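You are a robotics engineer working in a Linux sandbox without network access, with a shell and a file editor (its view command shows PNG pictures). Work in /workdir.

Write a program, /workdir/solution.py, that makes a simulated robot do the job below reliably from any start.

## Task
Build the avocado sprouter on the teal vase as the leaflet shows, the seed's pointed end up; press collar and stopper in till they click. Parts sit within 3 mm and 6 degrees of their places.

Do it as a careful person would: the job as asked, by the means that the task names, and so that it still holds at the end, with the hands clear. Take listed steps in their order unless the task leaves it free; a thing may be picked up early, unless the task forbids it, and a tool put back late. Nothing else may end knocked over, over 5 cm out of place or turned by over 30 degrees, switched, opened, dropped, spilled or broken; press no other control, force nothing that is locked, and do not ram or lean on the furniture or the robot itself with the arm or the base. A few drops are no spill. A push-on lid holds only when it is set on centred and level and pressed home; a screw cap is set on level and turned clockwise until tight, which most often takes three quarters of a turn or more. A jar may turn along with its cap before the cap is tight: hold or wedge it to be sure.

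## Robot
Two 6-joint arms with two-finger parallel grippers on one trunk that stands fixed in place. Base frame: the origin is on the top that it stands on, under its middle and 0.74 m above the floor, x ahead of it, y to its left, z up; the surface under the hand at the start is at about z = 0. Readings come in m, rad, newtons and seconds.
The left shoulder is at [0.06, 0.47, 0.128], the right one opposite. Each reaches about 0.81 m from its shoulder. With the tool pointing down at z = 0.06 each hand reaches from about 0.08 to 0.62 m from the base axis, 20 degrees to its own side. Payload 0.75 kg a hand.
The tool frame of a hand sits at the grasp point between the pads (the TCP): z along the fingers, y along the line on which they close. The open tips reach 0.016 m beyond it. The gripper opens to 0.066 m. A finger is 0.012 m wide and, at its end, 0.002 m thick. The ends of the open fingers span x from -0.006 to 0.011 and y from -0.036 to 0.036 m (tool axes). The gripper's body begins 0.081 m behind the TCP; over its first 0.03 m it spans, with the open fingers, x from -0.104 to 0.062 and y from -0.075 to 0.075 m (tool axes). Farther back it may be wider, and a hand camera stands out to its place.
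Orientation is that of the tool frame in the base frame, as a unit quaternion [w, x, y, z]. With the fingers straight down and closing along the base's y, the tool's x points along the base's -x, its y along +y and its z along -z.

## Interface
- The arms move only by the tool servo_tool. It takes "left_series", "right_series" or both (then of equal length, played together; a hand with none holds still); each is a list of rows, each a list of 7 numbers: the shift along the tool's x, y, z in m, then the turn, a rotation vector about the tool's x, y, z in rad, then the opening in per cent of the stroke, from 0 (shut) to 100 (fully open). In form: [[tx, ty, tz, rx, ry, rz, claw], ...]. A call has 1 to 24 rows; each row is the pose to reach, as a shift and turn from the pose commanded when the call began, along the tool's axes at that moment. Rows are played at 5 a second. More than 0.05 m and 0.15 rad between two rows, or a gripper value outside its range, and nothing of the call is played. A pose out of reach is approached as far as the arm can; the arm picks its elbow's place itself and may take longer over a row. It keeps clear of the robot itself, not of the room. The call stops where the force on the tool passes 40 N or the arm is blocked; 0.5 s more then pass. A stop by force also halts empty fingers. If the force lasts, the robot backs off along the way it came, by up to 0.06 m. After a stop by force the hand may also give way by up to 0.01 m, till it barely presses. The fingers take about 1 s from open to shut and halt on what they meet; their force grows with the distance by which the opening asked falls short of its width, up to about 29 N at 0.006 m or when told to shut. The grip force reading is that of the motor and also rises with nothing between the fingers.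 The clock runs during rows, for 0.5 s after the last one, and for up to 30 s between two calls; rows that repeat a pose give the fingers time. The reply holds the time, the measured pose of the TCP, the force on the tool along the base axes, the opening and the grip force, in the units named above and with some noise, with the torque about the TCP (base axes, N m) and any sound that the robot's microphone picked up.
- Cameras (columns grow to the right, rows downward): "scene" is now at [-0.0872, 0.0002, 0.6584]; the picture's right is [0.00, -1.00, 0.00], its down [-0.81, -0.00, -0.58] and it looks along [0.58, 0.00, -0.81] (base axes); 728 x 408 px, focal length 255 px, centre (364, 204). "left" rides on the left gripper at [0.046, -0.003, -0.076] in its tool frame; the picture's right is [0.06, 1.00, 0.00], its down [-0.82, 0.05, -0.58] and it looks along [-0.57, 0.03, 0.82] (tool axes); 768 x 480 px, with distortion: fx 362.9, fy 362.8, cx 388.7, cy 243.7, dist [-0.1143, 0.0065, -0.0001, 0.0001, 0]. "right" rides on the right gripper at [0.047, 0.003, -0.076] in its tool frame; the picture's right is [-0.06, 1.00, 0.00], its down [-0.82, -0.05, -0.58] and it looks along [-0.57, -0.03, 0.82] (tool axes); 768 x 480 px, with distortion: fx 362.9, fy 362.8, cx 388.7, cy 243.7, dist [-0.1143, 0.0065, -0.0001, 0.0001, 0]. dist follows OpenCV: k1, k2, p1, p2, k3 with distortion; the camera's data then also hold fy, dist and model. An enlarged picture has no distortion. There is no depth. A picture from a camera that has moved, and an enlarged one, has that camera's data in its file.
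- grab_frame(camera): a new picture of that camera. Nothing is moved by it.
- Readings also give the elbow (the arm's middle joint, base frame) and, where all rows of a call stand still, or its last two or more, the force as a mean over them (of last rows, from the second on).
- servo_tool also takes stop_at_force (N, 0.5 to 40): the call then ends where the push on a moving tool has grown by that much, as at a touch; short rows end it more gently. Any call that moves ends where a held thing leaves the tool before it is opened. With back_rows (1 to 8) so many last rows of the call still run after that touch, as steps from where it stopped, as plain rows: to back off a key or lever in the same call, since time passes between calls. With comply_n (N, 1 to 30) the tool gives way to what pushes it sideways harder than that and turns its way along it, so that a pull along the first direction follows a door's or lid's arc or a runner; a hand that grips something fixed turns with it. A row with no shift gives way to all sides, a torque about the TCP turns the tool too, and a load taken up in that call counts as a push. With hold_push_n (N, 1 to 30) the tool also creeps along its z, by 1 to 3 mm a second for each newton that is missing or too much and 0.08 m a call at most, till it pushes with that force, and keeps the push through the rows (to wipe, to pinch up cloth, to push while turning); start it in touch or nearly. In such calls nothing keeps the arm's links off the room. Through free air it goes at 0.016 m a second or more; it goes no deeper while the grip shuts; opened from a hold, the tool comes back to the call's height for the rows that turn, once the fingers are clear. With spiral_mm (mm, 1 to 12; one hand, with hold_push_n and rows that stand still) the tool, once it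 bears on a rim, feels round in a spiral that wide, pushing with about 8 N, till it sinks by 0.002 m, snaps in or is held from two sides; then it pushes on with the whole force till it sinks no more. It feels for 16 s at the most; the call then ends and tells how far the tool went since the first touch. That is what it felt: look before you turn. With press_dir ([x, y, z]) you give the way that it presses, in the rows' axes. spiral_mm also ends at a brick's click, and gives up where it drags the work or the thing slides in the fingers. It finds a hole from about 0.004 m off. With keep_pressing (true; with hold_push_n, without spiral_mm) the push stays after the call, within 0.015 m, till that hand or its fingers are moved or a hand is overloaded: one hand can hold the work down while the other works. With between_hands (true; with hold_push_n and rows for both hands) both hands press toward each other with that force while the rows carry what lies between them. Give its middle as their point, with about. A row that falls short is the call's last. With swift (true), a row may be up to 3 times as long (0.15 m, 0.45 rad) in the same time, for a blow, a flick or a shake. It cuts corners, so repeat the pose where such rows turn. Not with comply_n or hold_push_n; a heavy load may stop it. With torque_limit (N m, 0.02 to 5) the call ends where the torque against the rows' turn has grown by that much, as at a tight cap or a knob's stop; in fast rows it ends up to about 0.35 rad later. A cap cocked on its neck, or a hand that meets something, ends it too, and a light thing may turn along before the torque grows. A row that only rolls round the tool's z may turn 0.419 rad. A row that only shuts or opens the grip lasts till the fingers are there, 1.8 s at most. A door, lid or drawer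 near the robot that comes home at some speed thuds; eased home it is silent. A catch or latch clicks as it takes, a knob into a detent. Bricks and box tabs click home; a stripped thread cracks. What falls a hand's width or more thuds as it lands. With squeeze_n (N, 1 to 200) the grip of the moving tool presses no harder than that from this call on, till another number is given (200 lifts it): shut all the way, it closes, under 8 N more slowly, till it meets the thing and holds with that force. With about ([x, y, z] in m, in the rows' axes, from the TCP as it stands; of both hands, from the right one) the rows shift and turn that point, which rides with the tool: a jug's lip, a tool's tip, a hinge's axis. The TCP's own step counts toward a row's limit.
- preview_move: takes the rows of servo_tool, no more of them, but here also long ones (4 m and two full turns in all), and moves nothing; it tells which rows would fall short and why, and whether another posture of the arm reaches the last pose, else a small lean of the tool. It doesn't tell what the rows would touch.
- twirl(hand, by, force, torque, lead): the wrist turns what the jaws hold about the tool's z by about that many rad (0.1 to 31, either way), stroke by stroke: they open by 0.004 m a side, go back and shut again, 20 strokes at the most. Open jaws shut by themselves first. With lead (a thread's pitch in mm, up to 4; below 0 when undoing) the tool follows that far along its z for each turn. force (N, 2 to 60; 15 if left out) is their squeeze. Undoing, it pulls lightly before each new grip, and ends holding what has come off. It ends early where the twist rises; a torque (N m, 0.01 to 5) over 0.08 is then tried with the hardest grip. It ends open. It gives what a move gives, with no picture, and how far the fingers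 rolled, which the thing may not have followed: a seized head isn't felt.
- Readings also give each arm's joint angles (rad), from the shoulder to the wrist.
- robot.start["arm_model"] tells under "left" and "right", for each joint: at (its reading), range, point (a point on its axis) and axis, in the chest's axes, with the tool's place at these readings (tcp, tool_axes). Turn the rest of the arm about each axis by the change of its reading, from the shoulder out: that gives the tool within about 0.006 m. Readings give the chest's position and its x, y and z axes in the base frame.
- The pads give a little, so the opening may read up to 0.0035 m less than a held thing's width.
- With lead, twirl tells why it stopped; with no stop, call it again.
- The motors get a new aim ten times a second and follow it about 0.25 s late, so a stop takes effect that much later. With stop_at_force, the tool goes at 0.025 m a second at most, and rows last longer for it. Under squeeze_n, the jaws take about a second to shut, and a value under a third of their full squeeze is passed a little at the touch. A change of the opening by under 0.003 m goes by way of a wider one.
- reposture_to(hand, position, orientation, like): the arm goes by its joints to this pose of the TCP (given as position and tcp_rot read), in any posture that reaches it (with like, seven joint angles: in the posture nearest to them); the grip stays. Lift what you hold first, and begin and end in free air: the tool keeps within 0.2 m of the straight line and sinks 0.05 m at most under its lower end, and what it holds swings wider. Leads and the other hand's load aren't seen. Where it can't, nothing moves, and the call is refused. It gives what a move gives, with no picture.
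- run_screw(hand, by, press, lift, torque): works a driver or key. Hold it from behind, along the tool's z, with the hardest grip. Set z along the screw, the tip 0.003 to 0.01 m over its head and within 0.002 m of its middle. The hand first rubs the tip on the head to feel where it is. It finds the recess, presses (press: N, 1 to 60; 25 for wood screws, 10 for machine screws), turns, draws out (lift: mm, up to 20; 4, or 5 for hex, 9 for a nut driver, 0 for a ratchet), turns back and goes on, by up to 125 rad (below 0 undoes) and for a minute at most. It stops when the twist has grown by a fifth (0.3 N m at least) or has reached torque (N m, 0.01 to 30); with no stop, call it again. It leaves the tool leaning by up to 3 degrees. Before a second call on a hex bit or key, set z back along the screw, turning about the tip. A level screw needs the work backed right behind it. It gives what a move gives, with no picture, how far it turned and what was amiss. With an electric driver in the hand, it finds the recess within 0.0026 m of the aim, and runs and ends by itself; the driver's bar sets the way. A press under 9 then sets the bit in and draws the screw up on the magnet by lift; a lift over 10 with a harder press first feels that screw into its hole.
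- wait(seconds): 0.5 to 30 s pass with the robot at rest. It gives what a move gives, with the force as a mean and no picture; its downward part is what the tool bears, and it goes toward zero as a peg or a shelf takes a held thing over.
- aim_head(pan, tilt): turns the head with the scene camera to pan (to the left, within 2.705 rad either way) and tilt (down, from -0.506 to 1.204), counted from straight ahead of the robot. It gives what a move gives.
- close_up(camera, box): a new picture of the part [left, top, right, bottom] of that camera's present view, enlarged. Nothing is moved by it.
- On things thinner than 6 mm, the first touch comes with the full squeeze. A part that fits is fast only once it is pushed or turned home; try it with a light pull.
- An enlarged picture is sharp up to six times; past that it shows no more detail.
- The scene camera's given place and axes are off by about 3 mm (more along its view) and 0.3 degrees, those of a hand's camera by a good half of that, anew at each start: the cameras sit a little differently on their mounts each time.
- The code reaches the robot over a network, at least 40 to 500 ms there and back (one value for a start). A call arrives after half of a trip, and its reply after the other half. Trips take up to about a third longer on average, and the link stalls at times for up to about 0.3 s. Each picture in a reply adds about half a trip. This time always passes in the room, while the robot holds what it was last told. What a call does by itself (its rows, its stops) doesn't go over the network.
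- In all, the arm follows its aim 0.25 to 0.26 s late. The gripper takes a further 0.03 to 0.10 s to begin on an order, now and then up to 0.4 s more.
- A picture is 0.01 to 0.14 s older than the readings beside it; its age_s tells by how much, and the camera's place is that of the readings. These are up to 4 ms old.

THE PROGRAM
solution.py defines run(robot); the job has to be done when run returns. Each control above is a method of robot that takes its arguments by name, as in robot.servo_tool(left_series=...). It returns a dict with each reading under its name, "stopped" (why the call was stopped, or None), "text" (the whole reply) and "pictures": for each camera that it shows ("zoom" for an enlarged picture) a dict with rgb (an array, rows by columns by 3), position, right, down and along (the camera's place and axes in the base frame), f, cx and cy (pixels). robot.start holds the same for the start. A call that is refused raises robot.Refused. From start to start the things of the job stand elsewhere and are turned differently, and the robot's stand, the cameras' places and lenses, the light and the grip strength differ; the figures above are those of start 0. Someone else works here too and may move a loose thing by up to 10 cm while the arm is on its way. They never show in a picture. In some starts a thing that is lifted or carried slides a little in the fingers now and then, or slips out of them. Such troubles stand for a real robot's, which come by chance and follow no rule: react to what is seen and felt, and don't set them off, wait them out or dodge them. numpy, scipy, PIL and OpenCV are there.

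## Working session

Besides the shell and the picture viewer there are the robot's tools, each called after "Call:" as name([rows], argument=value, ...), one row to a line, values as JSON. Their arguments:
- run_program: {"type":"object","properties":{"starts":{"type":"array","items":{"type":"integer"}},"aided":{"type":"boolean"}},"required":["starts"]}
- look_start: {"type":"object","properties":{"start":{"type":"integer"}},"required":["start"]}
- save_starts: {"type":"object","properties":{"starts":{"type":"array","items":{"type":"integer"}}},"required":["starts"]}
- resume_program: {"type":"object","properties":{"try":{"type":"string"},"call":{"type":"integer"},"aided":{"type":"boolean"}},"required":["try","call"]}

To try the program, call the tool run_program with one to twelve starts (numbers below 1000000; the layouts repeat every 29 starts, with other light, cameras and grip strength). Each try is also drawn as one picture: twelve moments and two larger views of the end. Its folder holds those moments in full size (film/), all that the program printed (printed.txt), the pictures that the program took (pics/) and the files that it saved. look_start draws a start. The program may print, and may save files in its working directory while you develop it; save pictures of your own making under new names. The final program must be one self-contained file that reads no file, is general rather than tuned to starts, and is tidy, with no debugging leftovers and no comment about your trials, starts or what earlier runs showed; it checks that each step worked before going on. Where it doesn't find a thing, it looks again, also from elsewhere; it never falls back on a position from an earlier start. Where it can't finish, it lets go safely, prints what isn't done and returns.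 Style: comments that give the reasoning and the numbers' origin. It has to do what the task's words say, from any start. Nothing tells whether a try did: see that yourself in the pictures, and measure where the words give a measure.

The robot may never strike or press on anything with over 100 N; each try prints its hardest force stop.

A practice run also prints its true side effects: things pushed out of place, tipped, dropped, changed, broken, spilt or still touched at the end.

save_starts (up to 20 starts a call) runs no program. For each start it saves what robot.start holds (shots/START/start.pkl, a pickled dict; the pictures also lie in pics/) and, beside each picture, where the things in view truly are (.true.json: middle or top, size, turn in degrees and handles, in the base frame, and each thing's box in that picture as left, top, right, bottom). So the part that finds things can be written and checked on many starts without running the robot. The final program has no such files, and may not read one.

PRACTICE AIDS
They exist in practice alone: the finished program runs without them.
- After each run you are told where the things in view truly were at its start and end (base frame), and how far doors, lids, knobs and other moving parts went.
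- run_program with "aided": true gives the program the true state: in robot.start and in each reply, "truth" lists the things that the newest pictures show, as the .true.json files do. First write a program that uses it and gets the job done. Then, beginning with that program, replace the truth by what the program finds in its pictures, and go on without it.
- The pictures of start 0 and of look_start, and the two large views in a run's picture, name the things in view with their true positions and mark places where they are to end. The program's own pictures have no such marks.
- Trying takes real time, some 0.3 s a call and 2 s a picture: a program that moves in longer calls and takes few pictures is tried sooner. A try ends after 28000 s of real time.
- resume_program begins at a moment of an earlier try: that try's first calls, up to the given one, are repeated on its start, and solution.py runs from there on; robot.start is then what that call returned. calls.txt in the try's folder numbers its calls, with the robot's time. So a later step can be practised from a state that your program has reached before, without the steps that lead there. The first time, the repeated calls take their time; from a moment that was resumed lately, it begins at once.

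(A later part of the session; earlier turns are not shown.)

```bash
cd /workdir && ls && wc -l src/*.py dev/tail.py && cat mk.sh && cat src/10_geometry.py src/20_shapes.py src/22_sections.py | cut -c1-200
```

```text
__pycache__
dev
lay.py
mk.sh
mont.py
pics
runs
shots
solution.py
src
start0
  145 src/10_geometry.py
  125 src/20_shapes.py
   48 src/22_sections.py
  121 src/30_fit.py
  338 src/40_arm.py
  247 src/50_calib.py
  200 src/60_room.py
  130 src/70_survey.py
  202 src/80_scout.py
  127 src/85_plan.py
  273 src/90_job.py
   55 dev/tail.py
 2011 total
#!/bin/sh
cd /workdir; cat src/*.py dev/tail.py "$@" > solution.py; python3 -m py_compile solution.py
from collections import namedtuple

import cv2
import numpy as np
from scipy.spatial.transform import Rotation

MM = 0.001
DEG = np.pi / 180
UP = np.array([0.0, 0.0, 1.0])
LEVEL = np.eye(3)[:2]


class Setback(Exception):
    """A step did not work; the job looks at the table afresh and tries again."""


# ------------------------------------------------------------------ geometry

def turn(vector):
    """Rotation matrices of rotation vectors."""
    vector = np.asarray(vector, float)
    return Rotation.from_rotvec(vector.reshape(-1, 3)).as_matrix().reshape(vector.shape + (3,))


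def turn_vector(matrix):
    return Rotation.from_matrix(matrix).as_rotvec()


def about_y(angle):
    return turn(np.multiply.outer(angle, [0.0, 1.0, 0.0]))


def about_z(angle):
    return turn(np.multiply.outer(angle, UP))


def apply(matrices, vectors):
    return np.einsum("...ij,...j->...i", matrices, vectors)


def length(vectors):
    return np.linalg.norm(vectors, axis=-1)


def unit(vectors):
    return vectors / np.maximum(length(vectors), 1e-12)[..., None]


def angle_between(a, b):
    return np.arctan2(length(np.cross(a, b)), a @ b)


def swing(a, b):
    """The smallest rotation that takes direction a to direction b."""
    axis = np.cross(a, b)
    if length(axis) < 1e-9:
        axis = np.cross(a, np.eye(3)[np.argmin(np.abs(a))])
    return turn(unit(axis) * angle_between(a, b))


def heading(angle):
    """Level unit vectors, counted from straight ahead towards the left."""
    return np.stack([np.cos(angle), np.sin(angle), 0 * angle], -1)


def on_plane(origin, rays, z=0.0):
    """Where rays meet the level plane at height z."""
    return origin + rays * ((z - origin[..., 2]) / np.minimum(rays[..., 2], -1e-3))[..., None]


def level_grid(low, count, step, z=0.0):
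    """Points of a level grid; rows run along x and columns along y."""
    x, y = np.meshgrid(low[0] + step * np.arange(count[0]),
                       low[1] + step * np.arange(count[1]), indexing="ij")
    return np.stack([x, y, np.full_like(x, z)], -1)


# ------------------------------------------------------------------ pictures

def sample(image, pixels):
    """Interpolated values at a 2-D array of (column, row) places; zero outside."""
    return cv2.remap(image, pixels.astype(np.float32), None, cv2.INTER_LINEAR)


def blur(image, sigma):
    return cv2.GaussianBlur(image, (0, 0), sigma)


def disc(radius):
    return cv2.getStructuringElement(cv2.MORPH_ELLIPSE, (2 * int(radius) + 1,) * 2)


def grown(mask, radius):
    return cv2.dilate(np.uint8(mask), disc(radius)) > 0


class View:
    """A picture with its camera; p and R are replaced by the calibrated pose."""

    def __init__(self, picture):
        self.rgb = picture["rgb"]
        self.log = np.log(self.rgb.astype(np.float32) + 12)  # the offset tames grain in the dark
        self.p = np.array(picture["position"], float)
        axes = np.array([picture[key] for key in ("right", "down", "along")]).T
        self.R = Rotation.from_matrix(axes).as_matrix()
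        self.focal = np.array([picture["f"], picture.get("fy", picture["f"])])
        self.centre = np.array([picture["cx"], picture["cy"]]) - 0.5
        self.radial = np.array(picture.get("dist", np.zeros(5)))[[0, 1, 4]]
        self.size = np.array(self.rgb.shape[1::-1])
        # 1 where the picture can be used: off its border and not behind the fingers.
        self.open = np.zeros(self.rgb.shape[:2], np.float32)
        self.open[3:-3, 3:-3] = 1

    def _stretch(self, xy):
        # The lens polynomial folds back far outside the picture, hence the cap.
        r2 = np.minimum((xy * xy).sum(-1, keepdims=True), 3.0)
        return 1 + r2 * (self.radial[0] + r2 * (self.radial[1] + r2 * self.radial[2]))

    def project(self, points, pose=None):
        p, R = pose or (self.p, self.R)
        local = (points - p) @ R
        xy = local[..., :2] / np.maximum(local[..., 2:], 1e-3)
        if self.radial.any():
            xy = xy * self._stretch(xy)
        return xy * self.focal + self.centre

    def rays(self, pixels):
        seen = (np.asarray(pixels, float) - self.centre) / self.focal
        xy = seen
        for _ in range(12):
            xy = seen / self._stretch(xy)
        return unit(np.concatenate([xy, np.ones_like(xy[..., :1])], -1)) @ self.R.T

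    def scale(self, point):
        """Pixels per metre at a point."""
        return self.focal[0] / max((point - self.p) @ self.R[:, 2], 0.02)

    def shows(self, points):
        return sample(self.open, self.project(np.reshape(points, (1, -1, 3))))[0] > 0.99

    def covered(self, points):
        """The pixels inside the outline of a cloud of points."""
        pixels = np.clip(self.project(np.reshape(points, (-1, 3))), -5000, 5000)
        mask = np.zeros(self.open.shape, np.uint8)
        return cv2.fillConvexPoly(mask, cv2.convexHull(np.int32(pixels.round())), 1) > 0


# ------------------------------------------------------------------ the parts

class Shape:
    """A turned part. Its half section is a closed run of strokes of (radius, height) in mm,
    from the foot up the outside; a stroke is smooth, and strokes meet in visible creases."""

    def __init__(self, name, strokes, faint=(), glass=False):
        self.name, self.glass = name, glass
        strokes = [np.array(stroke, float).reshape(-1, 2) * MM for stroke in strokes]
        self.section = np.concatenate(strokes)
        self.radius, self.height = self.section.max(0)
        # Stacked drums (radius, low, high) that hold the part, for keeping clear of it.
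        outside = self.section[:np.argmax(self.section[:, 1]) + 1]
        levels = np.linspace(0, self.height, 2 + int(self.height / 0.025))
        self.drums = [(np.interp(np.linspace(low, high, 9), *outside.T[::-1]).max(), low, high)
                      for low, high in zip(levels, levels[1:])]
        ends = [stroke[:1] for stroke in strokes[1:] + strokes[:1]]
        self.flanks = [self._flank(np.concatenate(pair)) for pair in zip(strokes, ends)]
        # Inner walls have an outline only in glass.
        self.flanks = [flank for flank in self.flanks if glass or flank[1][:, 0].max() > 0]
        self.creases = [stroke[0] for i, stroke in enumerate(strokes)
                        if stroke[0, 0] > 0 and i not in faint]

    def _flank(self, corners):
        """Points and outward normals along one stroke."""
        sides = np.diff(corners, axis=0)
        run = np.r_[0, np.cumsum(length(sides))]
        count = max(1, int(run[-1] / (self.radius / 14)))
        at = (np.arange(count) + 0.5) * run[-1] / count
        normals = unit(sides[:, ::-1] * [1, -1])
        middles = (run[1:] + run[:-1]) / 2
        return (np.stack([np.interp(at, run, c) for c in corners.T], -1),
                unit(np.stack([np.interp(at, middles, c) for c in normals.T], -1)))

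    def edges(self, eye):
        """Points on the creases and the outline seen from eye, and the way across each edge."""
        ring = heading(np.linspace(0, 2 * np.pi, 72, endpoint=False))
        reach, bearing = np.hypot(*eye[:2]) + 1e-9, np.arctan2(eye[1], eye[0])
        points, across = [], []
        for radius, height in self.creases:
            points.append(ring * radius + UP * height)
            across.append(unit(np.cross(np.cross(UP, ring), eye - points[-1])))
        for place, normal in self.flanks:
            # The outline is where the surface turns away from the eye. It is sought round
            # the axis where it runs lengthwise, and along the section where it runs round.
            level = (normal * place).sum(1) - normal[:, 1] * eye[2]
            cosine = level / (reach * normal[:, 0] + 1e-12)
            rows = np.flatnonzero(np.abs(cosine) < 1)
            found = [(place[rows], normal[rows], heading(bearing + side * np.arccos(cosine[rows])))
                     for side in (-1, 1)]
            facing = np.outer(normal[:, 0], ring @ eye) - level[:, None]
            rows, columns = np.nonzero(facing[1:] * facing[:-1] < 0)
            share = facing[rows, columns] / (facing[rows, columns] - facing[rows + 1, columns])
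            found.append((place[rows] + share[:, None] * (place[rows + 1] - place[rows]),
                          unit(normal[rows] + normal[rows + 1]), ring[columns]))
            for at, out, way in found:
                points.append(way * at[:, :1] + UP * at[:, 1:])
                across.append(way * out[:, :1] + UP * out[:, 1:])
        return np.concatenate(points), np.concatenate(across)

    def hides(self, points, eye):
        """Whether the wall lies between each point and the eye (ray against cone, side by side)."""
        if self.glass:
            return np.zeros(len(points), bool)
        way = unit(eye - points)
        r0, z0 = self.section.T
        dr, dz = (np.roll(self.section, -1, 0) - self.section).T
        dz = np.where(np.abs(dz) < 1e-6, 1e-6, dz)
        start, growth = r0 + (points[:, 2:] - z0) * dr / dz, way[:, 2:] * dr / dz
        a = (way[:, :2] ** 2).sum(1, keepdims=True) - growth ** 2
        b = (way[:, :2] * points[:, :2]).sum(1, keepdims=True) - start * growth
        c = (points[:, :2] ** 2).sum(1, keepdims=True) - start ** 2
        square = b * b - a * c
        hidden = np.zeros(len(points), bool)
        for side in (-1, 1):
            far = (-b + side * np.sqrt(np.abs(square))) / (a + 1e-12)
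            share = (points[:, 2:] + far * way[:, 2:] - z0) / dz
            # Grazing hits are the outline itself, not something in front of it.
            steep = square > (0.2 * (r0 + share * dr)) ** 2 * (1 + (dr / dz) ** 2)
            hidden |= (steep & (far > 0.3 * MM) & (share >= 0) & (share <= 1)).any(1)
        return hidden


class Body:
    """A part with the middle of its foot at p and its axis pointing to its top."""

    def __init__(self, shape, p, axis=UP, score=0.0):
        self.shape, self.p, self.axis = shape, np.array(p, float), unit(np.array(axis, float))
        self.score = float(score)  # the share of its edges that the pictures confirmed

    def at(self, height):
        return self.p + self.axis * height

    @property
    def middle(self):
        return self.at(self.shape.height / 2)

    def carried(self, p, R):
        """The body, given in the frame (p, R), in the frame outside."""
        return Body(self.shape, p + R @ self.p, R @ self.axis, self.score)

    def within(self, p, R):
        """The body in the frame (p, R)."""
        return self.carried(-R.T @ p, R.T)

    def surface(self):
        ring = heading(np.arange(24) * np.pi / 12) @ swing(UP, self.axis).T
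        section = self.shape.section[:, None]
        return (self.p + section[..., :1] * ring + section[..., 1:] * self.axis).reshape(-1, 3)

    def hides(self, points, eye):
        R = swing(UP, self.axis)
        return self.shape.hides((points - self.p) @ R, (eye - self.p) @ R)

    def edges(self, view, others=()):
        """The edges that this view can show."""
        R = swing(UP, self.axis)
        points, across = self.shape.edges((view.p - self.p) @ R)
        points, across = self.p + points @ R.T, across @ R.T
        keep = view.shows(points)
        for body in (self, *others):
            keep[keep] = ~body.hides(points[keep], view.p)
        return points[keep], across[keep]


# The kit's half sections, measured in calibrated pictures from several sides.
VASE = Shape("vase", [(0, 0), [(38, 0), (44, 10), (47.2, 22), (47.5, 38), (45.5, 56), (40.9, 76),
                               (33.5, 94), (30.1, 103.5)],
                      (29.5, 112), (24.9, 110.3), (24.9, 100), (0, 100)], faint=(1, 4))
COLLAR = Shape("collar", [(20.6, 0), (22.4, 0), (24.3, 2), (24.3, 8.3), (28.9, 8.3), (28.8, 22),
                          (21.6, 22), (20.6, 21.2)], faint=(3, 6))
CRADLE = Shape("cradle", [(4, 0), (17.6, 0), (19.8, 2), (19.8, 8.8), (23.6, 8.8), (23.6, 17.9),
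                          (22.8, 19), (19.6, 19), (13, 6), (4, 6)], faint=(2, 3))
SEED = Shape("seed", [(0, 0), [(7.5, 0), (11.8, 2.5), (14.9, 7), (16.5, 13), (17, 19), (16.1, 26),
                               (13.8, 33), (9.8, 39), (5, 43), (2, 44.1)], (0, 44.4)], faint=(1,))
DOME = Shape("dome", [(24.4, 0), [(27.5, 0), (27.5, 51), (26.9, 55), (24.1, 63), (17.8, 70)],
                      (11.1, 75), (11.1, 83), (8.1, 83),
                      [(8.1, 73.3), (15.6, 68), (21.4, 62), (23.7, 54), (24.3, 50)]],
             faint=(2,), glass=True)
STOPPER = Shape("stopper", [(0, 0), (5.8, 0), (7.4, 2), (7.4, 9.1), (13, 9.1), (13, 21.1), (11, 23),
                            (0, 23)], faint=(2, 3))
PARTS = (COLLAR, CRADLE, SEED, DOME, STOPPER)  # in the leaflet's order
CLICKING = (COLLAR, STOPPER)
# What centres each part, and how high its foot then stands over that thing's foot.
SEATS = {COLLAR: (VASE, 103.5 * MM), CRADLE: (COLLAR, 13.2 * MM), SEED: (CRADLE, 6 * MM),
         DOME: (CRADLE, 8.8 * MM), STOPPER: (DOME, 73.9 * MM)}
# How far down each part the fingertips reach: 2 mm short of the rim that it sinks into,
# and on the dome to the straight wall just above its centre of mass.
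TIP_HEIGHTS = {COLLAR: 11 * MM, CRADLE: 10.8 * MM, SEED: 15.2 * MM, DOME: 39 * MM,
               STOPPER: 11.3 * MM}


class Pile:
    """The vase with some parts in their seats, as one shape."""
    name, radius, height = VASE.name, VASE.radius, VASE.height

    def __init__(self, parts):
        self.members = {VASE: Body(VASE, np.zeros(3))}
        for shape in parts:
            support, height = SEATS[shape]
            self.members[shape] = Body(shape, self.members[support].at(height))
        self.section = np.concatenate([shape.section + body.p[1:]
                                       for shape, body in self.members.items()])

    def edges(self, eye):
        found = [(body.p, *shape.edges(eye - body.p)) for shape, body in self.members.items()]
        return (np.concatenate([p + points for p, points, _ in found]),
                np.concatenate([across for _, _, across in found]))

    def hides(self, points, eye):
        return np.any([body.hides(points, eye) for body in self.members.values()], 0)
```

```bash
cd /workdir && cat src/40_arm.py
```

```text
# ------------------------------------------------------------------ the arms

STROKE = 66 * MM
# Half the band (rad) in which each joint's friction holds it against its command, a little
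# under what reversing the joint shows, so that making up for it never overshoots.
STICTION = np.array([1.5, 9.5, 5.0, 1.5, 2.0, 1.5]) * 1e-3
MOST_TILT = 3 * DEG  # half of what the task allows a part
# Joint ranges used: inside the stops, and off the stretched elbow and the straight wrist,
# where the robot's own solver would fall short.
JOINT_LOW = np.array([-2.6, -1.2, 0.55, -1.75, 0.25, -2.85])
JOINT_HIGH = np.array([2.6, 1.12, 2.9, 1.75, 2.08, 2.85])
# Per arm: the six joints' offsets, the shift and tilt of its foot, and the shift and turn of
# the camera on its mount. These are their usual sizes, which put a hand 2 to 6 degrees off.
ARM_DOUBT = np.repeat([DEG, 3 * DEG, 2.5 * MM, 0.35 * DEG, 1.2 * MM, 0.2 * DEG], 3)
# Corners of the +y finger's tip and root in the tool frame, with y counted from its pad;
# triangulated from the hand camera at four openings.
FINGER = np.array([[-0.8, 0, 15], [8.4, 0, 15.6], [-0.8, 1.7, 15], [8.4, 1.7, 15.6],
                   [-22.4, 4.8, -51.6], [22, 4.8, -51.6], [-22, 20, -51.6], [22.5, 29.8, -51.6]]) * MM
PAD = np.array([3.8, 0, 12]) * MM  # where the pads bear, in the tool frame


class Link:
    """The robot's calls, with a refusal as a setback and with an ear on the catches."""

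    def __init__(self, robot):
        self.robot, self.start = robot, robot.start
        self.latched = True  # false from when a click is due, or a catch pops, until it clicks
        self.pops = 0

    def call(self, name, **arguments):
        try:
            reply = getattr(self.robot, name)(**arguments)
        except self.robot.Refused as refusal:
            raise Setback(f"{name} was refused: {refusal}") from refusal
        for sound in (reply.get("heard") or "").split(", "):
            self.latched = {"snap": True, "pop": False}.get(sound, self.latched)
            self.pops += sound == "pop"
        return reply

    def picture(self, camera, box=None):
        if box is None:
            return View(self.call("grab_frame", camera=camera)["pictures"][camera])
        box = [int(value) for value in box]
        return View(self.call("close_up", camera=camera, box=box)["pictures"]["zoom"])


class Fingers:
    """The outline of both fingers in the tool frame, in a form that fit takes for a shape."""
    height = 0.0

    def __init__(self, width):
        self.corners = np.array([(FINGER + [0, width / 2, 0]) * [1, side, 1] for side in (-1, 1)])

    def edges(self, eye):
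        starts = self.corners[:, [0, 0, 3]]
        runs = (self.corners[:, [1, 4, 7]] - starts) * [[0.85], [0.4], [0.4]]
        points = starts + np.multiply.outer(np.linspace(0.15, 1, 20), runs)
        return points.reshape(-1, 3), unit(np.cross(runs, eye - points)).reshape(-1, 3)

    @staticmethod
    def hides(points, eye):
        return np.zeros(len(points), bool)


def hand_axes(yaw, pitch):
    """The tool pointing down, then leant by pitch to point along yaw, with the camera below."""
    return about_z(yaw) @ about_y(np.pi - np.asarray(pitch))


class Chain:
    """An arm's links. Joints are kept with the right arm's signs, which makes both arms alike."""

    def __init__(self, start, side):
        model = start["arm_model"][side]
        points = np.array(model["point"] + [model["tcp"]]) + start["chest position"]
        sign = np.sign(model["axis"][0][2])
        self.signs = np.array([sign, 1, 1, sign, 1, sign])
        self.shoulder, self.stand = points[1], np.eye(3)
        self.links = length(np.diff(points[[1, 3, 5, 7]], axis=0))
        upper = about_z(-sign * model["at"][0]) @ (points[3] - points[1])
        self.crook = np.arctan2(upper[0], upper[2]) - model["at"][1]

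    def frames(self, q):
        """Shoulder, elbow, wrist and TCP, the six joint axes and the tool's axes."""
        waist = self.stand @ about_z(q[..., 0])
        forearm = waist @ about_y(q[..., 1] + q[..., 2]) @ about_z(q[..., 3])
        tool = forearm @ about_y(q[..., 4]) @ about_z(q[..., 5])
        elbow = self.shoulder + (waist @ about_y(q[..., 1] + self.crook))[..., 2] * self.links[0]
        wrist = elbow + forearm[..., 2] * self.links[1]
        points = [self.shoulder + 0 * elbow, elbow, wrist, wrist + tool[..., 2] * self.links[2]]
        axes = [waist[..., 2], waist[..., 1], waist[..., 1],
                forearm[..., 2], forearm[..., 1], tool[..., 2]]
        return np.stack(points, -2), np.stack(axes, -2), tool

    def forward(self, q):
        points, _, tool = self.frames(q)
        return points[..., 3, :], tool

    def inverse(self, p, R):
        """Joints for a pose, elbow up; a pose out of reach gives the stretched elbow."""
        upper, fore, hand = self.links
        wrist, R = (p - R[..., 2] * hand - self.shoulder) @ self.stand, self.stand.T @ R
        waist = np.arctan2(wrist[..., 1], wrist[..., 0])
        cosine = np.clip((length(wrist) ** 2 - upper ** 2 - fore ** 2) / (2 * upper * fore), -1, 1)
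        bend = np.arccos(cosine)
        lean = np.arctan2(length(wrist[..., :2]), wrist[..., 2]) \
            - np.arctan2(fore * np.sin(bend), upper + fore * cosine)
        M = np.swapaxes(about_z(waist) @ about_y(lean + bend), -1, -2) @ R
        return np.stack([waist, lean - self.crook, bend + self.crook,
                         np.arctan2(M[..., 1, 2], M[..., 0, 2]),
                         np.arccos(np.clip(M[..., 2, 2], -1, 1)),
                         np.arctan2(M[..., 2, 1], -M[..., 2, 0])], -1)

    def sharpen(self, q, p, R, doubt):
        """Joint readings come rounded to 0.1 degree; the pose, read to 0.1 mm, refines them."""
        points, axes, tool = self.frames(q)
        slopes = np.c_[np.cross(axes, points[3] - points[[0, 0, 1, 2, 2, 2]]), axes]
        weight = 1 / np.repeat([0.05 * MM, doubt], 3)
        miss = np.r_[np.r_[p - points[3], turn_vector(R @ tool.T)] * weight, np.zeros(6)]
        return q + np.linalg.lstsq(np.r_[(slopes * weight).T, np.eye(6) / 1e-3], miss, rcond=None)[0]


class Arm(Chain):
    """One arm. Its poses and joints are the true ones; the motors' are called read."""

    def __init__(self, link, side):
        super().__init__(link.start, side)
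        self.link, self.side = link, side
        self.nominal = Chain(link.start, side)  # as the robot believes it to be
        self.errors, self.calibrated = np.zeros(len(ARM_DOUBT)), False
        self.opening = STROKE
        self.load = None  # the held part, in the tool frame
        self.note(link.start)
        self.aim = self.read.copy()  # the joints last commanded
        self.wound = np.zeros(6)  # how far each command leads its joint
        self.lens = View(link.start["pictures"][side])
        self.mount = None  # the camera's place and axes in the tool frame, as read
        self.remount = np.zeros(3)  # and how far it truly sits from there

    def adopt(self, errors):
        self.errors = errors
        self.shoulder, self.stand = self.nominal.shoulder + errors[6:9], turn(errors[9:12])

    def camera(self, read, errors=None):
        """The camera's true pose at these readings; either may be a stack of several."""
        offsets, *errors = np.split(self.errors if errors is None else errors, [6, 9, 12, 15], -1)
        (p, R), shoulder = self.nominal.forward(read + offsets), self.nominal.shoulder
        p = p + apply(R, self.mount[0] + self.remount + errors[2])
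        return (shoulder + errors[0] + apply(turn(errors[1]), p - shoulder),
                turn(errors[1]) @ R @ turn(errors[3]) @ self.mount[1])

    def read_joints(self, q):
        return q - self.errors[:6]

    def leeway(self, q):
        """How far (rad) the nearest joint is from the end of its range."""
        read = self.read_joints(q)
        return np.minimum(read - JOINT_LOW, JOINT_HIGH - read).min(-1)

    @property
    def joints(self):
        return self.read + self.errors[:6]

    @property
    def pose(self):
        return self.forward(self.joints)

    @property
    def holding(self):
        """Whether the fingers are still as far apart as the load could keep them."""
        return self.width > 0.7 * self.load.shape.radius

    @property
    def claw(self):
        return float(np.clip(100 * self.opening / STROKE, 0, 100))

    def note(self, reply):
        w, *xyz = reply[self.side + "_tcp_rot"]
        q = np.array(reply[self.side + "_joint angles"])[[0, 1, 3, 4, 5, 6]] * self.signs
        self.read = self.nominal.sharpen(q, np.array(reply[self.side + "_position"]),
                                         Rotation.from_quat([*xyz, w]).as_matrix(), 1e-3)
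        self.width = reply[self.side + "_grip_width"]
        self.force = np.array(reply[self.side + "_wrist_force"])
        self.stopped = reply["stopped"] or ("out of reach" if "short" in reply["text"] else None)

    def rows(self, aims):
        """Rows that lead from the present command through the given read joints."""
        p0, R0 = self.nominal.forward(self.aim)
        return [[*map(float, R0.T @ (p - p0)), *map(float, turn_vector(R0.T @ R)), self.claw]
                for p, R in zip(*self.nominal.forward(np.array(aims)))]

    def servo(self, rows):
        self.note(self.link.call("servo_tool", **{self.side + "_series": rows}))

    def play(self, aims):
        """Command the given read joints, one a row."""
        for first in range(0, len(aims), 24):
            batch, before = aims[first:first + 24], self.read
            self.servo(self.rows(batch))
            if self.stopped:
                # After a stop the robot takes up its command from where the arm is.
                self.aim, self.wound = self.read.copy(), np.zeros(6)
                raise Setback(f"the {self.side} arm was stopped: {self.stopped}")
            self.wound = np.clip(self.wound + (batch[-1] - self.aim) - (self.read - before),
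                                 -STICTION, STICTION)
            last = batch[-1] - (batch[-4] if len(batch) > 3 else self.aim)
            driven = (np.abs(self.read - before) > 0.004) & (np.abs(last) > 0.004)
            self.wound[driven] = (np.sign(last) * STICTION)[driven]
            self.aim = np.array(batch[-1])

    def follow(self, path, speed=0.15):
        """Run through true joints at about speed (m/s), easing in and out."""
        path = between(np.r_[[self.read], self.read_joints(np.array(path))], 0.02)
        p, R = self.nominal.forward(path)
        # A row lasts 0.2 s; the 0.11 rad keep it under the 0.15 that a row may turn.
        cost = np.max([length(np.diff(p, axis=0)) / (0.2 * speed),
                       length(turn_vector(np.swapaxes(R[:-1], 1, 2) @ R[1:])) / 0.11,
                       np.abs(np.diff(path, axis=0)).max(1) / 0.13], 0)
        run = np.r_[0, np.cumsum(cost)]
        pace = np.r_[0.4, np.ones(int(np.ceil(run[-1]))), 0.55, 0.25, 0.08, 0]
        at = np.cumsum(pace) * run[-1] / pace.sum()
        stations = np.stack([np.interp(at, run, joint) for joint in path.T], -1)
        aims, lead = [], self.wound
        for station, step in zip(stations, np.diff(stations, axis=0, prepend=[self.read])):
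            lead = np.clip(lead + step / 0.002 * STICTION, -STICTION, STICTION)
            aims.append(station + lead)
        self.play(aims)
        # In free air the command leads by the friction alone; this keeps errors from adding up.
        self.aim = self.read + self.wound

    def glide(self, p, R, speed=0.04):
        """A straight move of the TCP."""
        now_p, now_R = self.pose
        shares = np.linspace(0, 1, 3 + int(length(p - now_p) / 0.01))[1:]
        self.follow(self.inverse(now_p + np.outer(shares, p - now_p),
                                 turn(np.outer(shares, turn_vector(R @ now_R.T))) @ now_R), speed)

    def bend(self):
        """Draw a stretched arm in, level and slowly, since its joints move fast there."""
        for _ in range(4):
            if self.read[2] < 0.85:
                p, R = self.nominal.forward(self.aim)
                step = R.T @ (2 * MM * UP - 5 * MM * heading(self.read[0]))
                self.servo([[*map(float, step * k), 0, 0, 0, self.claw]
                            for k in (1, 2, 3, 4, 5, 6, 6)])
                self.aim = self.read.copy()

    def tip(self, pose=None):
        """The point that has to be placed exactly: the held part's foot, or else the pads."""
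        p, R = pose or self.pose
        return p + R @ (PAD if self.load is None else self.load.p)

    def flexed(self, q, shift, weights=1.0, first=2):
        """True joints that shift the tip from q by the elbow and wrist (or the wrist) alone."""
        goal, q, probes = self.tip(self.forward(q)) + shift, q.copy(), np.eye(6)[first:5] * 1e-4
        for _ in range(3):
            tip = self.tip(self.forward(q))
            slopes = (self.tip(self.forward(q + probes)) - tip) / 1e-4 * weights
            q[first:5] += np.linalg.lstsq(slopes.T, (goal - tip) * weights, rcond=None)[0]
        return q

    def tilt(self, q, R):
        return length(turn_vector(self.forward(q)[1] @ R.T))

    def nudge(self, shift, R):
        """One short move of the tip. The heavy joints stick and then jump by millimetres, so
        they rest, and the hand leans a little off the axes R instead."""
        now = self.joints
        goal = self.flexed(now, shift)
        if -0.006 < (goal - now)[2] * np.sign(self.wound[2]) < 0 and abs(shift[2]) < MM:
            goal = self.flexed(now, shift, np.array([1, 1, 0.3]), 3)
        if self.tilt(goal, R) > MOST_TILT:
            goal = self.inverse(self.tip() + shift - self.tip((0, R)), R)
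        miss = self.read_joints(goal) - self.read
        # Joints that are within a milliradian are left as they are wound.
        need = np.clip((np.abs(miss) - 0.0007) / 0.001, 0, 1)
        step = miss + need * (np.sign(miss) * STICTION - self.wound)
        count = 1 + int(np.abs(step).max() / 0.02)
        before = self.tip(), self.read  # DEBUG
        self.play(self.aim + np.outer(np.minimum(np.arange(1, count + 2) / count, 1), step))
        log("    nudge", np.round(shift / MM, 1), "err", np.round((self.tip() - before[0] - shift) / MM, 1), "want", np.round(miss[:5] * 1e3, 1), "got", np.round((self.read - before[1])[:5] * 1e3, 1), "F", self.force)  # DEBUG

    def settle(self, p, R, within):
        """Nudge until the tip is where this pose would have it."""
        for step in range(10):
            miss = self.tip((p, R)) - self.tip()
            # Every move lands some 0.6 mm off by chance, so the demand eases as they add up.
            if length(miss) < within + 0.08 * MM * step:
                return
            self.nudge(0.75 * miss, R)

    def grip(self, opening):
        self.opening = opening
        self.play([self.aim] * 3)

    def sight_fingers(self):
        """The camera sits some 2 mm off on its mount; where the fingers show tells how."""
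        view = self.link.picture(self.side, [150, 60, 620, 354])
        p, R = self.nominal.forward(self.read)
        self.mount = view.p, view.R = R.T @ (view.p - p), R.T @ view.R
        fingers, = slide([Body(Fingers(self.width), np.zeros(3))], view, 8 * MM)
        fingers = fit(fingers, [view], 3 * MM, 0, reach=1.5 * MM)
        log("fingers", self.side, np.round(fingers.p / MM, 1), fingers.score)  # DEBUG
        if fingers.score > 0.8:
            self.remount = -fingers.p
        return fingers.score > 0.8

    def mask_fingers(self, view):
        view.p, view.R = self.mount[0] + self.remount, self.mount[1]
        shares = np.linspace(0, 1, 9)[:, None, None, None]
        for corners in Fingers(self.width).corners:
            view.open[grown(view.covered(corners * shares + corners[:, None] * (1 - shares)), 2)] = 0
        view.p, view.R = self.camera(self.read)
        return view

    def look(self, box=None):
        """A picture of this hand's camera, or of a part of its view."""
        view = self.link.picture(self.side, box)
        R = view.R @ self.mount[1].T
        view.read = self.read = self.nominal.sharpen(self.read, view.p - R @ self.mount[0], R, 3e-4)
        return self.mask_fingers(view)

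    def look_at(self, *bodies):
        """An enlarged picture of these bodies."""
        points = np.concatenate([body.surface() for body in bodies])
        pixels, size = self.lens.project(points, self.camera(self.read)), self.lens.size
        low = np.clip(pixels.min(0) - 35, 0, size - 100)
        high = np.clip(pixels.max(0) + 35, low + 100, size)
        return self.look([*low, *high])


def between(path, step):
    """The path with points put in, so that no joint moves more than step between two."""
    pieces = [np.linspace(a, b, 2 + int(np.abs(b - a).max() / step))[1:]
              for a, b in zip(path[:-1], path[1:])]
    return np.concatenate([[path[0]], *pieces])
```

```bash
cd /workdir && cat src/90_job.py
```

```text
# ------------------------------------------------------------------ the job

# Newtons beyond the arm's friction: a touch, and a press that is twice what a catch needs.
TOUCH, PRESS = 5, 16
# A part counts as seated inside these, which leaves the task's 3 mm and 6 degrees room
# for the error of measuring.
SEATED = 2.3 * MM, 4.5 * DEG
ATTEMPTS = 7  # for any one part


class Job:
    def __init__(self, robot):
        self.link = Link(robot)
        self.scout = Scout(self.link)
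        self.room, self.arms = self.scout.room, self.scout.arms

    def pick(self, arm, body, R, wary):
        """Take a loose part with the tool's axes near R and lift it clear."""
        shape, scout, room = body.shape, self.scout, self.room
        arm.opening = STROKE
        scout.go(arm, arm.inverse(grip_place(body, R) - R[:, 2] * standoff(shape), R), wary)
        scout.calibration.learn(arm, arm.look())
        view = arm.look_at(body)
        found = scout.on_pile(shape, view) if body.p[2] > VASE.height - 0.02 \
            else scout.recognise(shape, body.middle, view, 12 * MM)
        show(view, [found], "standoff")  # DEBUG
        log("  standoff", np.round((found.middle - body.middle) / MM, 1), np.round(found.axis, 2), round(found.score, 2), truth(found))  # DEBUG
        if found.score < FOUND:
            raise Setback(f"the {shape.name} is no longer where it was")
        room.enter(found)
        if angle_between(found.axis, body.axis) > 25 * DEG:
            return False
        # The pads close square to the part's axis, however it leans or lies.
        R = swing(R[:, 1], unit(R[:, 1] - found.axis * (found.axis @ R[:, 1]))) @ R
        p = grip_place(found, R)
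        near = p - 0.6 * R[:, 2] * standoff(shape)
        arm.opening = jaws_for(shape)
        arm.glide(near, R)
        arm.settle(near, R, 2 * MM)
        arm.glide(p + 1.5 * MM * UP, R, 0.025)
        log("  arrive", np.round((arm.pose[0] - p) / MM, 1))  # DEBUG
        arm.settle(p, R, 0.8 * MM)
        arm.grip(0.0)
        log("  width", arm.width)  # DEBUG
        if not -6 * MM < arm.width - 2 * shape.radius < 2 * MM:
            arm.grip(jaws_for(shape))
            raise Setback(f"the fingers did not close on the {shape.name}")
        arm.load = room.bodies.pop(shape).within(*arm.pose)
        arm.load.p[1] -= arm.load.middle[1]  # closing centres it
        arm.glide(arm.pose[0] + (lift_over(room, found) + 20 * MM) * UP, R)
        self.sight_load(arm, arm.look_at(arm.load.carried(*arm.pose)))
        return True

    def sight_load(self, arm, view):
        """Measure how the held part now sits in the fingers."""
        p, R = arm.pose
        # It can slide along the pads and swing about the line between them.
        body = refit(arm.load.carried(p, R), [view], R * [MM, 0.5 * MM, 0.7 * MM],
                     R * [DEG, 1.5 * DEG, DEG], np.outer(np.arange(-30, 31, 10) * DEG, R[:, 1]),
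                     plane=R.T[::2])
        show(view, [body], "load")  # DEBUG
        log("  load", np.round((body.within(p, R).middle - arm.load.middle) / MM, 1), np.round(np.cross(arm.load.axis, body.within(p, R).axis) / DEG, 1), round(body.score, 2), arm.width, truth(body))  # DEBUG
        if not arm.holding:
            raise Setback(f"the {body.shape.name} slipped out of the fingers")
        if body.score > 0.7 * FOUND:
            arm.load = body.within(p, R)

    def look_past_load(self, arm, target):
        """A picture of the held part and of where it goes, with the part measured and masked."""
        view = arm.look_at(arm.load.carried(*arm.pose), Body(COLLAR, target.p))
        self.sight_load(arm, view)
        if not target.shape.glass:
            view.open[grown(view.covered(arm.load.carried(*arm.pose).surface()), 2)] = 0
        return view

    def sight_seat(self, shape, views, reach):
        """Find the pile, and then within its play the part that this one goes on."""
        room, support = self.room, SEATS[shape][0]
        pile, = slide([room.pile()], views[0], reach)
        pile = fit(pile, views, np.array([2, 2, 1]) * MM, 0.15 * DEG, 1.5 * MM)
        show(views[-1], [pile], "seat")  # DEBUG
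        if pile.score < FOUND:
            raise Setback("the vase is no longer where it was")
        room.enter(pile)
        found = fit(room.bodies[support], views, np.array([0.6, 0.6, 0.2]) * MM, 0.15 * DEG, MM,
                    room.near(support, pile.p))
        log("  seat", support.name, np.round(pile.p / MM, 1), round(pile.score, 2), np.round((found.p - room.bodies[support].p) / MM, 1), round(found.score, 2), truth(found))  # DEBUG
        room.enter(found)
        return room.seat(shape)

    @staticmethod
    def aim_for(arm, target, R):
        """The hand's pose, near the axes R, that brings the held part to the target."""
        if angle_between(R @ arm.load.axis, target.axis) > 10 * DEG:
            raise Setback(f"the {target.shape.name} has swung in the fingers")
        R = swing(R @ arm.load.axis, target.axis) @ R
        return target.p - R @ arm.load.p, R

    def lower(self, arm, target, R, depth):
        """Bring the held part down its last depth in short steps that keep it centred, and
        press if a click is due. Gives the height over the target at which it has stopped."""
        link, pops = self.link, self.link.pops
        friction, lead, height = arm.force[2], arm.aim - arm.read, np.inf
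        due = not link.latched and np.isfinite(depth)
        for step in range(40):
            miss = target.p - arm.tip()
            if height + miss[2] > MM:  # still sinking freely
                friction, lead = min(arm.force[2], friction + 2), arm.aim - arm.read
            height = -miss[2]
            log("   lower", np.round(-miss / MM, 1), "tilt", round(arm.tilt(arm.joints, R) / DEG, 1), "push", round(arm.force[2] - max(friction, 2), 1), link.latched)  # DEBUG
            # A catch begins to bite 4 mm over its seat; higher up, only a rim pushes back.
            limit = PRESS if due and height < 5.5 * MM else TOUCH
            if arm.force[2] > max(friction, 2) + limit or link.pops > pops \
                    or (link.latched or height < -3 * MM if due else height < 0.8 * MM):
                break
            off_centre = height > depth and length(miss[:2]) > (0.6 + 0.06 * step) * MM
            floor = depth + 2 * MM if off_centre else -4 * MM if due else -0.3 * MM
            stride = 2.5 * MM if height > 4 * MM else 1.5 * MM
            arm.nudge(np.r_[0.7 * miss[:2], -np.clip(height - floor, 0, stride)], R)
        # Left pressing, the hand would jump down as the fingers open.
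        if arm.force[2] > friction + 1.5:
            arm.play([arm.read + lead] * 2)
        return height

    def press_home(self, arm, seat, R, depth):
        """Tells whether the held part went to its full depth."""
        link = self.link
        link.latched &= seat.shape not in CLICKING
        for _ in range(4):
            pops = link.pops
            if self.lower(arm, seat, R, depth) > 2 * MM:
                return False
            if link.latched and link.pops == pops:
                break
            # A catch gives when it is pressed askew, and takes again once it is relieved.
            for _ in range(8):
                miss = seat.at(2.5 * MM) - arm.tip()
                if miss[2] > MM:
                    arm.nudge(0.7 * miss, R)
        return True

    def let_go(self, arm, R):
        shape = arm.load.shape
        self.room.enter(arm.load.carried(*arm.pose))
        arm.load = None
        arm.grip(jaws_for(shape))
        arm.glide(arm.pose[0] - R[:, 2] * standoff(shape), R, 0.03)

    def set_down(self, arm, target, wary):
        """Put the held part on the table."""
        R = best_setting(self.room, arm, arm.load, target)[1]
        axis = R @ arm.load.axis
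        target = Body(target.shape, target.middle - axis * target.shape.height / 2, axis)
        p, R = self.aim_for(arm, target, R)
        self.scout.go(arm, arm.inverse(p + 20 * MM * UP, R), wary)
        self.look_past_load(arm, target)
        p, R = self.aim_for(arm, target, R)
        arm.glide(p + 5 * MM * UP, R, 0.025)
        self.lower(arm, target, R, np.inf)
        self.let_go(arm, R)

    def mount(self, arm, seat):
        """Put the held part in its seat, and see whether it has stayed there."""
        shape, room = seat.shape, self.room
        p, R = self.aim_for(arm, seat, best_setting(room, arm, arm.load, seat)[1])
        rise, depth = lift_over(room, seat), SEATS[shape][0].height - SEATS[shape][1]
        # The hand first stands a little beyond the seat, so that the camera sees past the part.
        hover = p + UP * (rise + 15 * MM)
        beyond = np.clip(0.024 - (seat.at(rise) - hover) @ R[:, 0], 0, 0.035) * -R[:, 0] * [1, 1, 0]
        postures = arm.inverse(hover + np.outer([1, 0.5, 0], beyond), R)
        self.scout.go(arm, [*postures[room.admits(arm, postures, 8 * MM)], postures[-1]][0])
        views = [self.look_past_load(arm, seat)]
        seat = self.sight_seat(shape, views, 12 * MM)
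        p, R = self.aim_for(arm, seat, R)
        arm.glide(p + UP * (rise + 10 * MM), R)
        arm.settle(p + UP * (rise + 10 * MM), R, 2.5 * MM)
        # From this posture the elbow and wrist alone bring the part home, upright.
        entry = arm.flexed(arm.inverse(p, R), UP * (depth + 5 * MM))
        if arm.tilt(entry, R) > MOST_TILT:
            entry = arm.inverse(p + UP * (depth + 5 * MM), R)
        arm.glide(*arm.forward(entry), 0.025)
        views.append(self.look_past_load(arm, seat))
        seat = self.sight_seat(shape, views, 2 * MM)
        R = self.aim_for(arm, seat, R)[1]
        self.args = arm, seat, R, depth  # DEBUG
        snapshot(self)  # DEBUG
        if not self.press_home(arm, seat, R, depth):
            arm.glide(arm.pose[0] + UP * (rise + 10 * MM), R, 0.025)
            return False
        self.let_go(arm, R)
        view = arm.look_at(seat)
        body = self.scout.on_pile(shape, view)
        show(view, [body], "set")  # DEBUG
        log("  set", np.round((body.middle - seat.middle) / MM, 1), np.round(body.axis[:2] / DEG, 1), round(body.score, 2), truth(body))  # DEBUG
        if body.score < FOUND:
            raise Setback(f"the {shape.name} is not on the vase")
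        room.enter(body)
        if shape in CLICKING and not self.link.latched \
                or length(body.middle - seat.middle) > SEATED[0] \
                or angle_between(body.axis, UP) > SEATED[1]:
            return False
        room.enter(Body(shape, np.r_[body.middle[:2], seat.p[2]]))
        room.built.append(shape)
        return True

    def carrier(self):
        return next((arm for arm in self.arms if arm.load), None)

    def advance(self, wary):
        """One move of the next part towards its seat."""
        room, shape, arm = self.room, PARTS[len(self.room.built)], self.carrier()
        if arm is None:
            for idle in self.arms:
                self.scout.park(idle)
            if wary:
                self.scout.confirm()
            body = room.where(shape)
            move = plan_move(room, holds_on(room, body), room.seat(shape))
            arm = move.arm
            note(shape.name, arm.side, round(move.cost, 2), "pitch", round(np.arcsin(move.R[2, 0]) / -DEG), np.round(move.target.p, 3))  # DEBUG
            if not self.pick(arm, body, move.R, wary):
                return
        seat = room.seat(shape) if arm.load.shape is shape else None
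        target = plan_move(room, [Move(0, arm, None, arm.load, None)], seat).target
        if target is seat:
            done = self.mount(arm, seat)
            if not done:  # DEBUG
                note("  NOT SEATED", shape.name)  # DEBUG
        else:
            self.set_down(arm, target, wary)

    def regroup(self):
        """After a setback: both arms out of the way, and a fresh look at everything."""
        for arm in self.arms:
            if arm.load:
                arm.grip(0.0)
                if not arm.holding:
                    arm.load = None
            self.scout.park(arm)
        self.scout.survey()
        self.scout.look_round()

    def build(self):
        self.scout.begin()
        attempts, upset = [0] * len(PARTS), False
        while len(self.room.built) < len(PARTS) and max(attempts) < ATTEMPTS:
            try:
                if upset:
                    self.regroup()
                stage = len(self.room.built)
                snapshot(self)  # DEBUG
                attempts[stage] += 1
                self.advance(wary=attempts[stage] < 5)
                upset = False
            except Setback as setback:
                note("Setback:", setback)  # DEBUG
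                attempts[len(self.room.built)] += upset
                upset = True
        for arm in self.arms:
            self.scout.park(arm)
        view = self.scout.zoom_on(self.room.pile())  # DEBUG
        for shape in self.room.built:  # DEBUG
            body = self.scout.on_pile(shape, view)  # DEBUG
            log("final", shape.name, np.round((body.middle - self.room.seat(shape).middle) / MM, 1), np.round(body.axis[:2] / DEG, 1), round(body.score, 2), truth(body))  # DEBUG


def run(robot):
    robot = Spy(robot)  # DEBUG
    job = Job(robot)
    robot.job = job  # DEBUG
    job.build()
```

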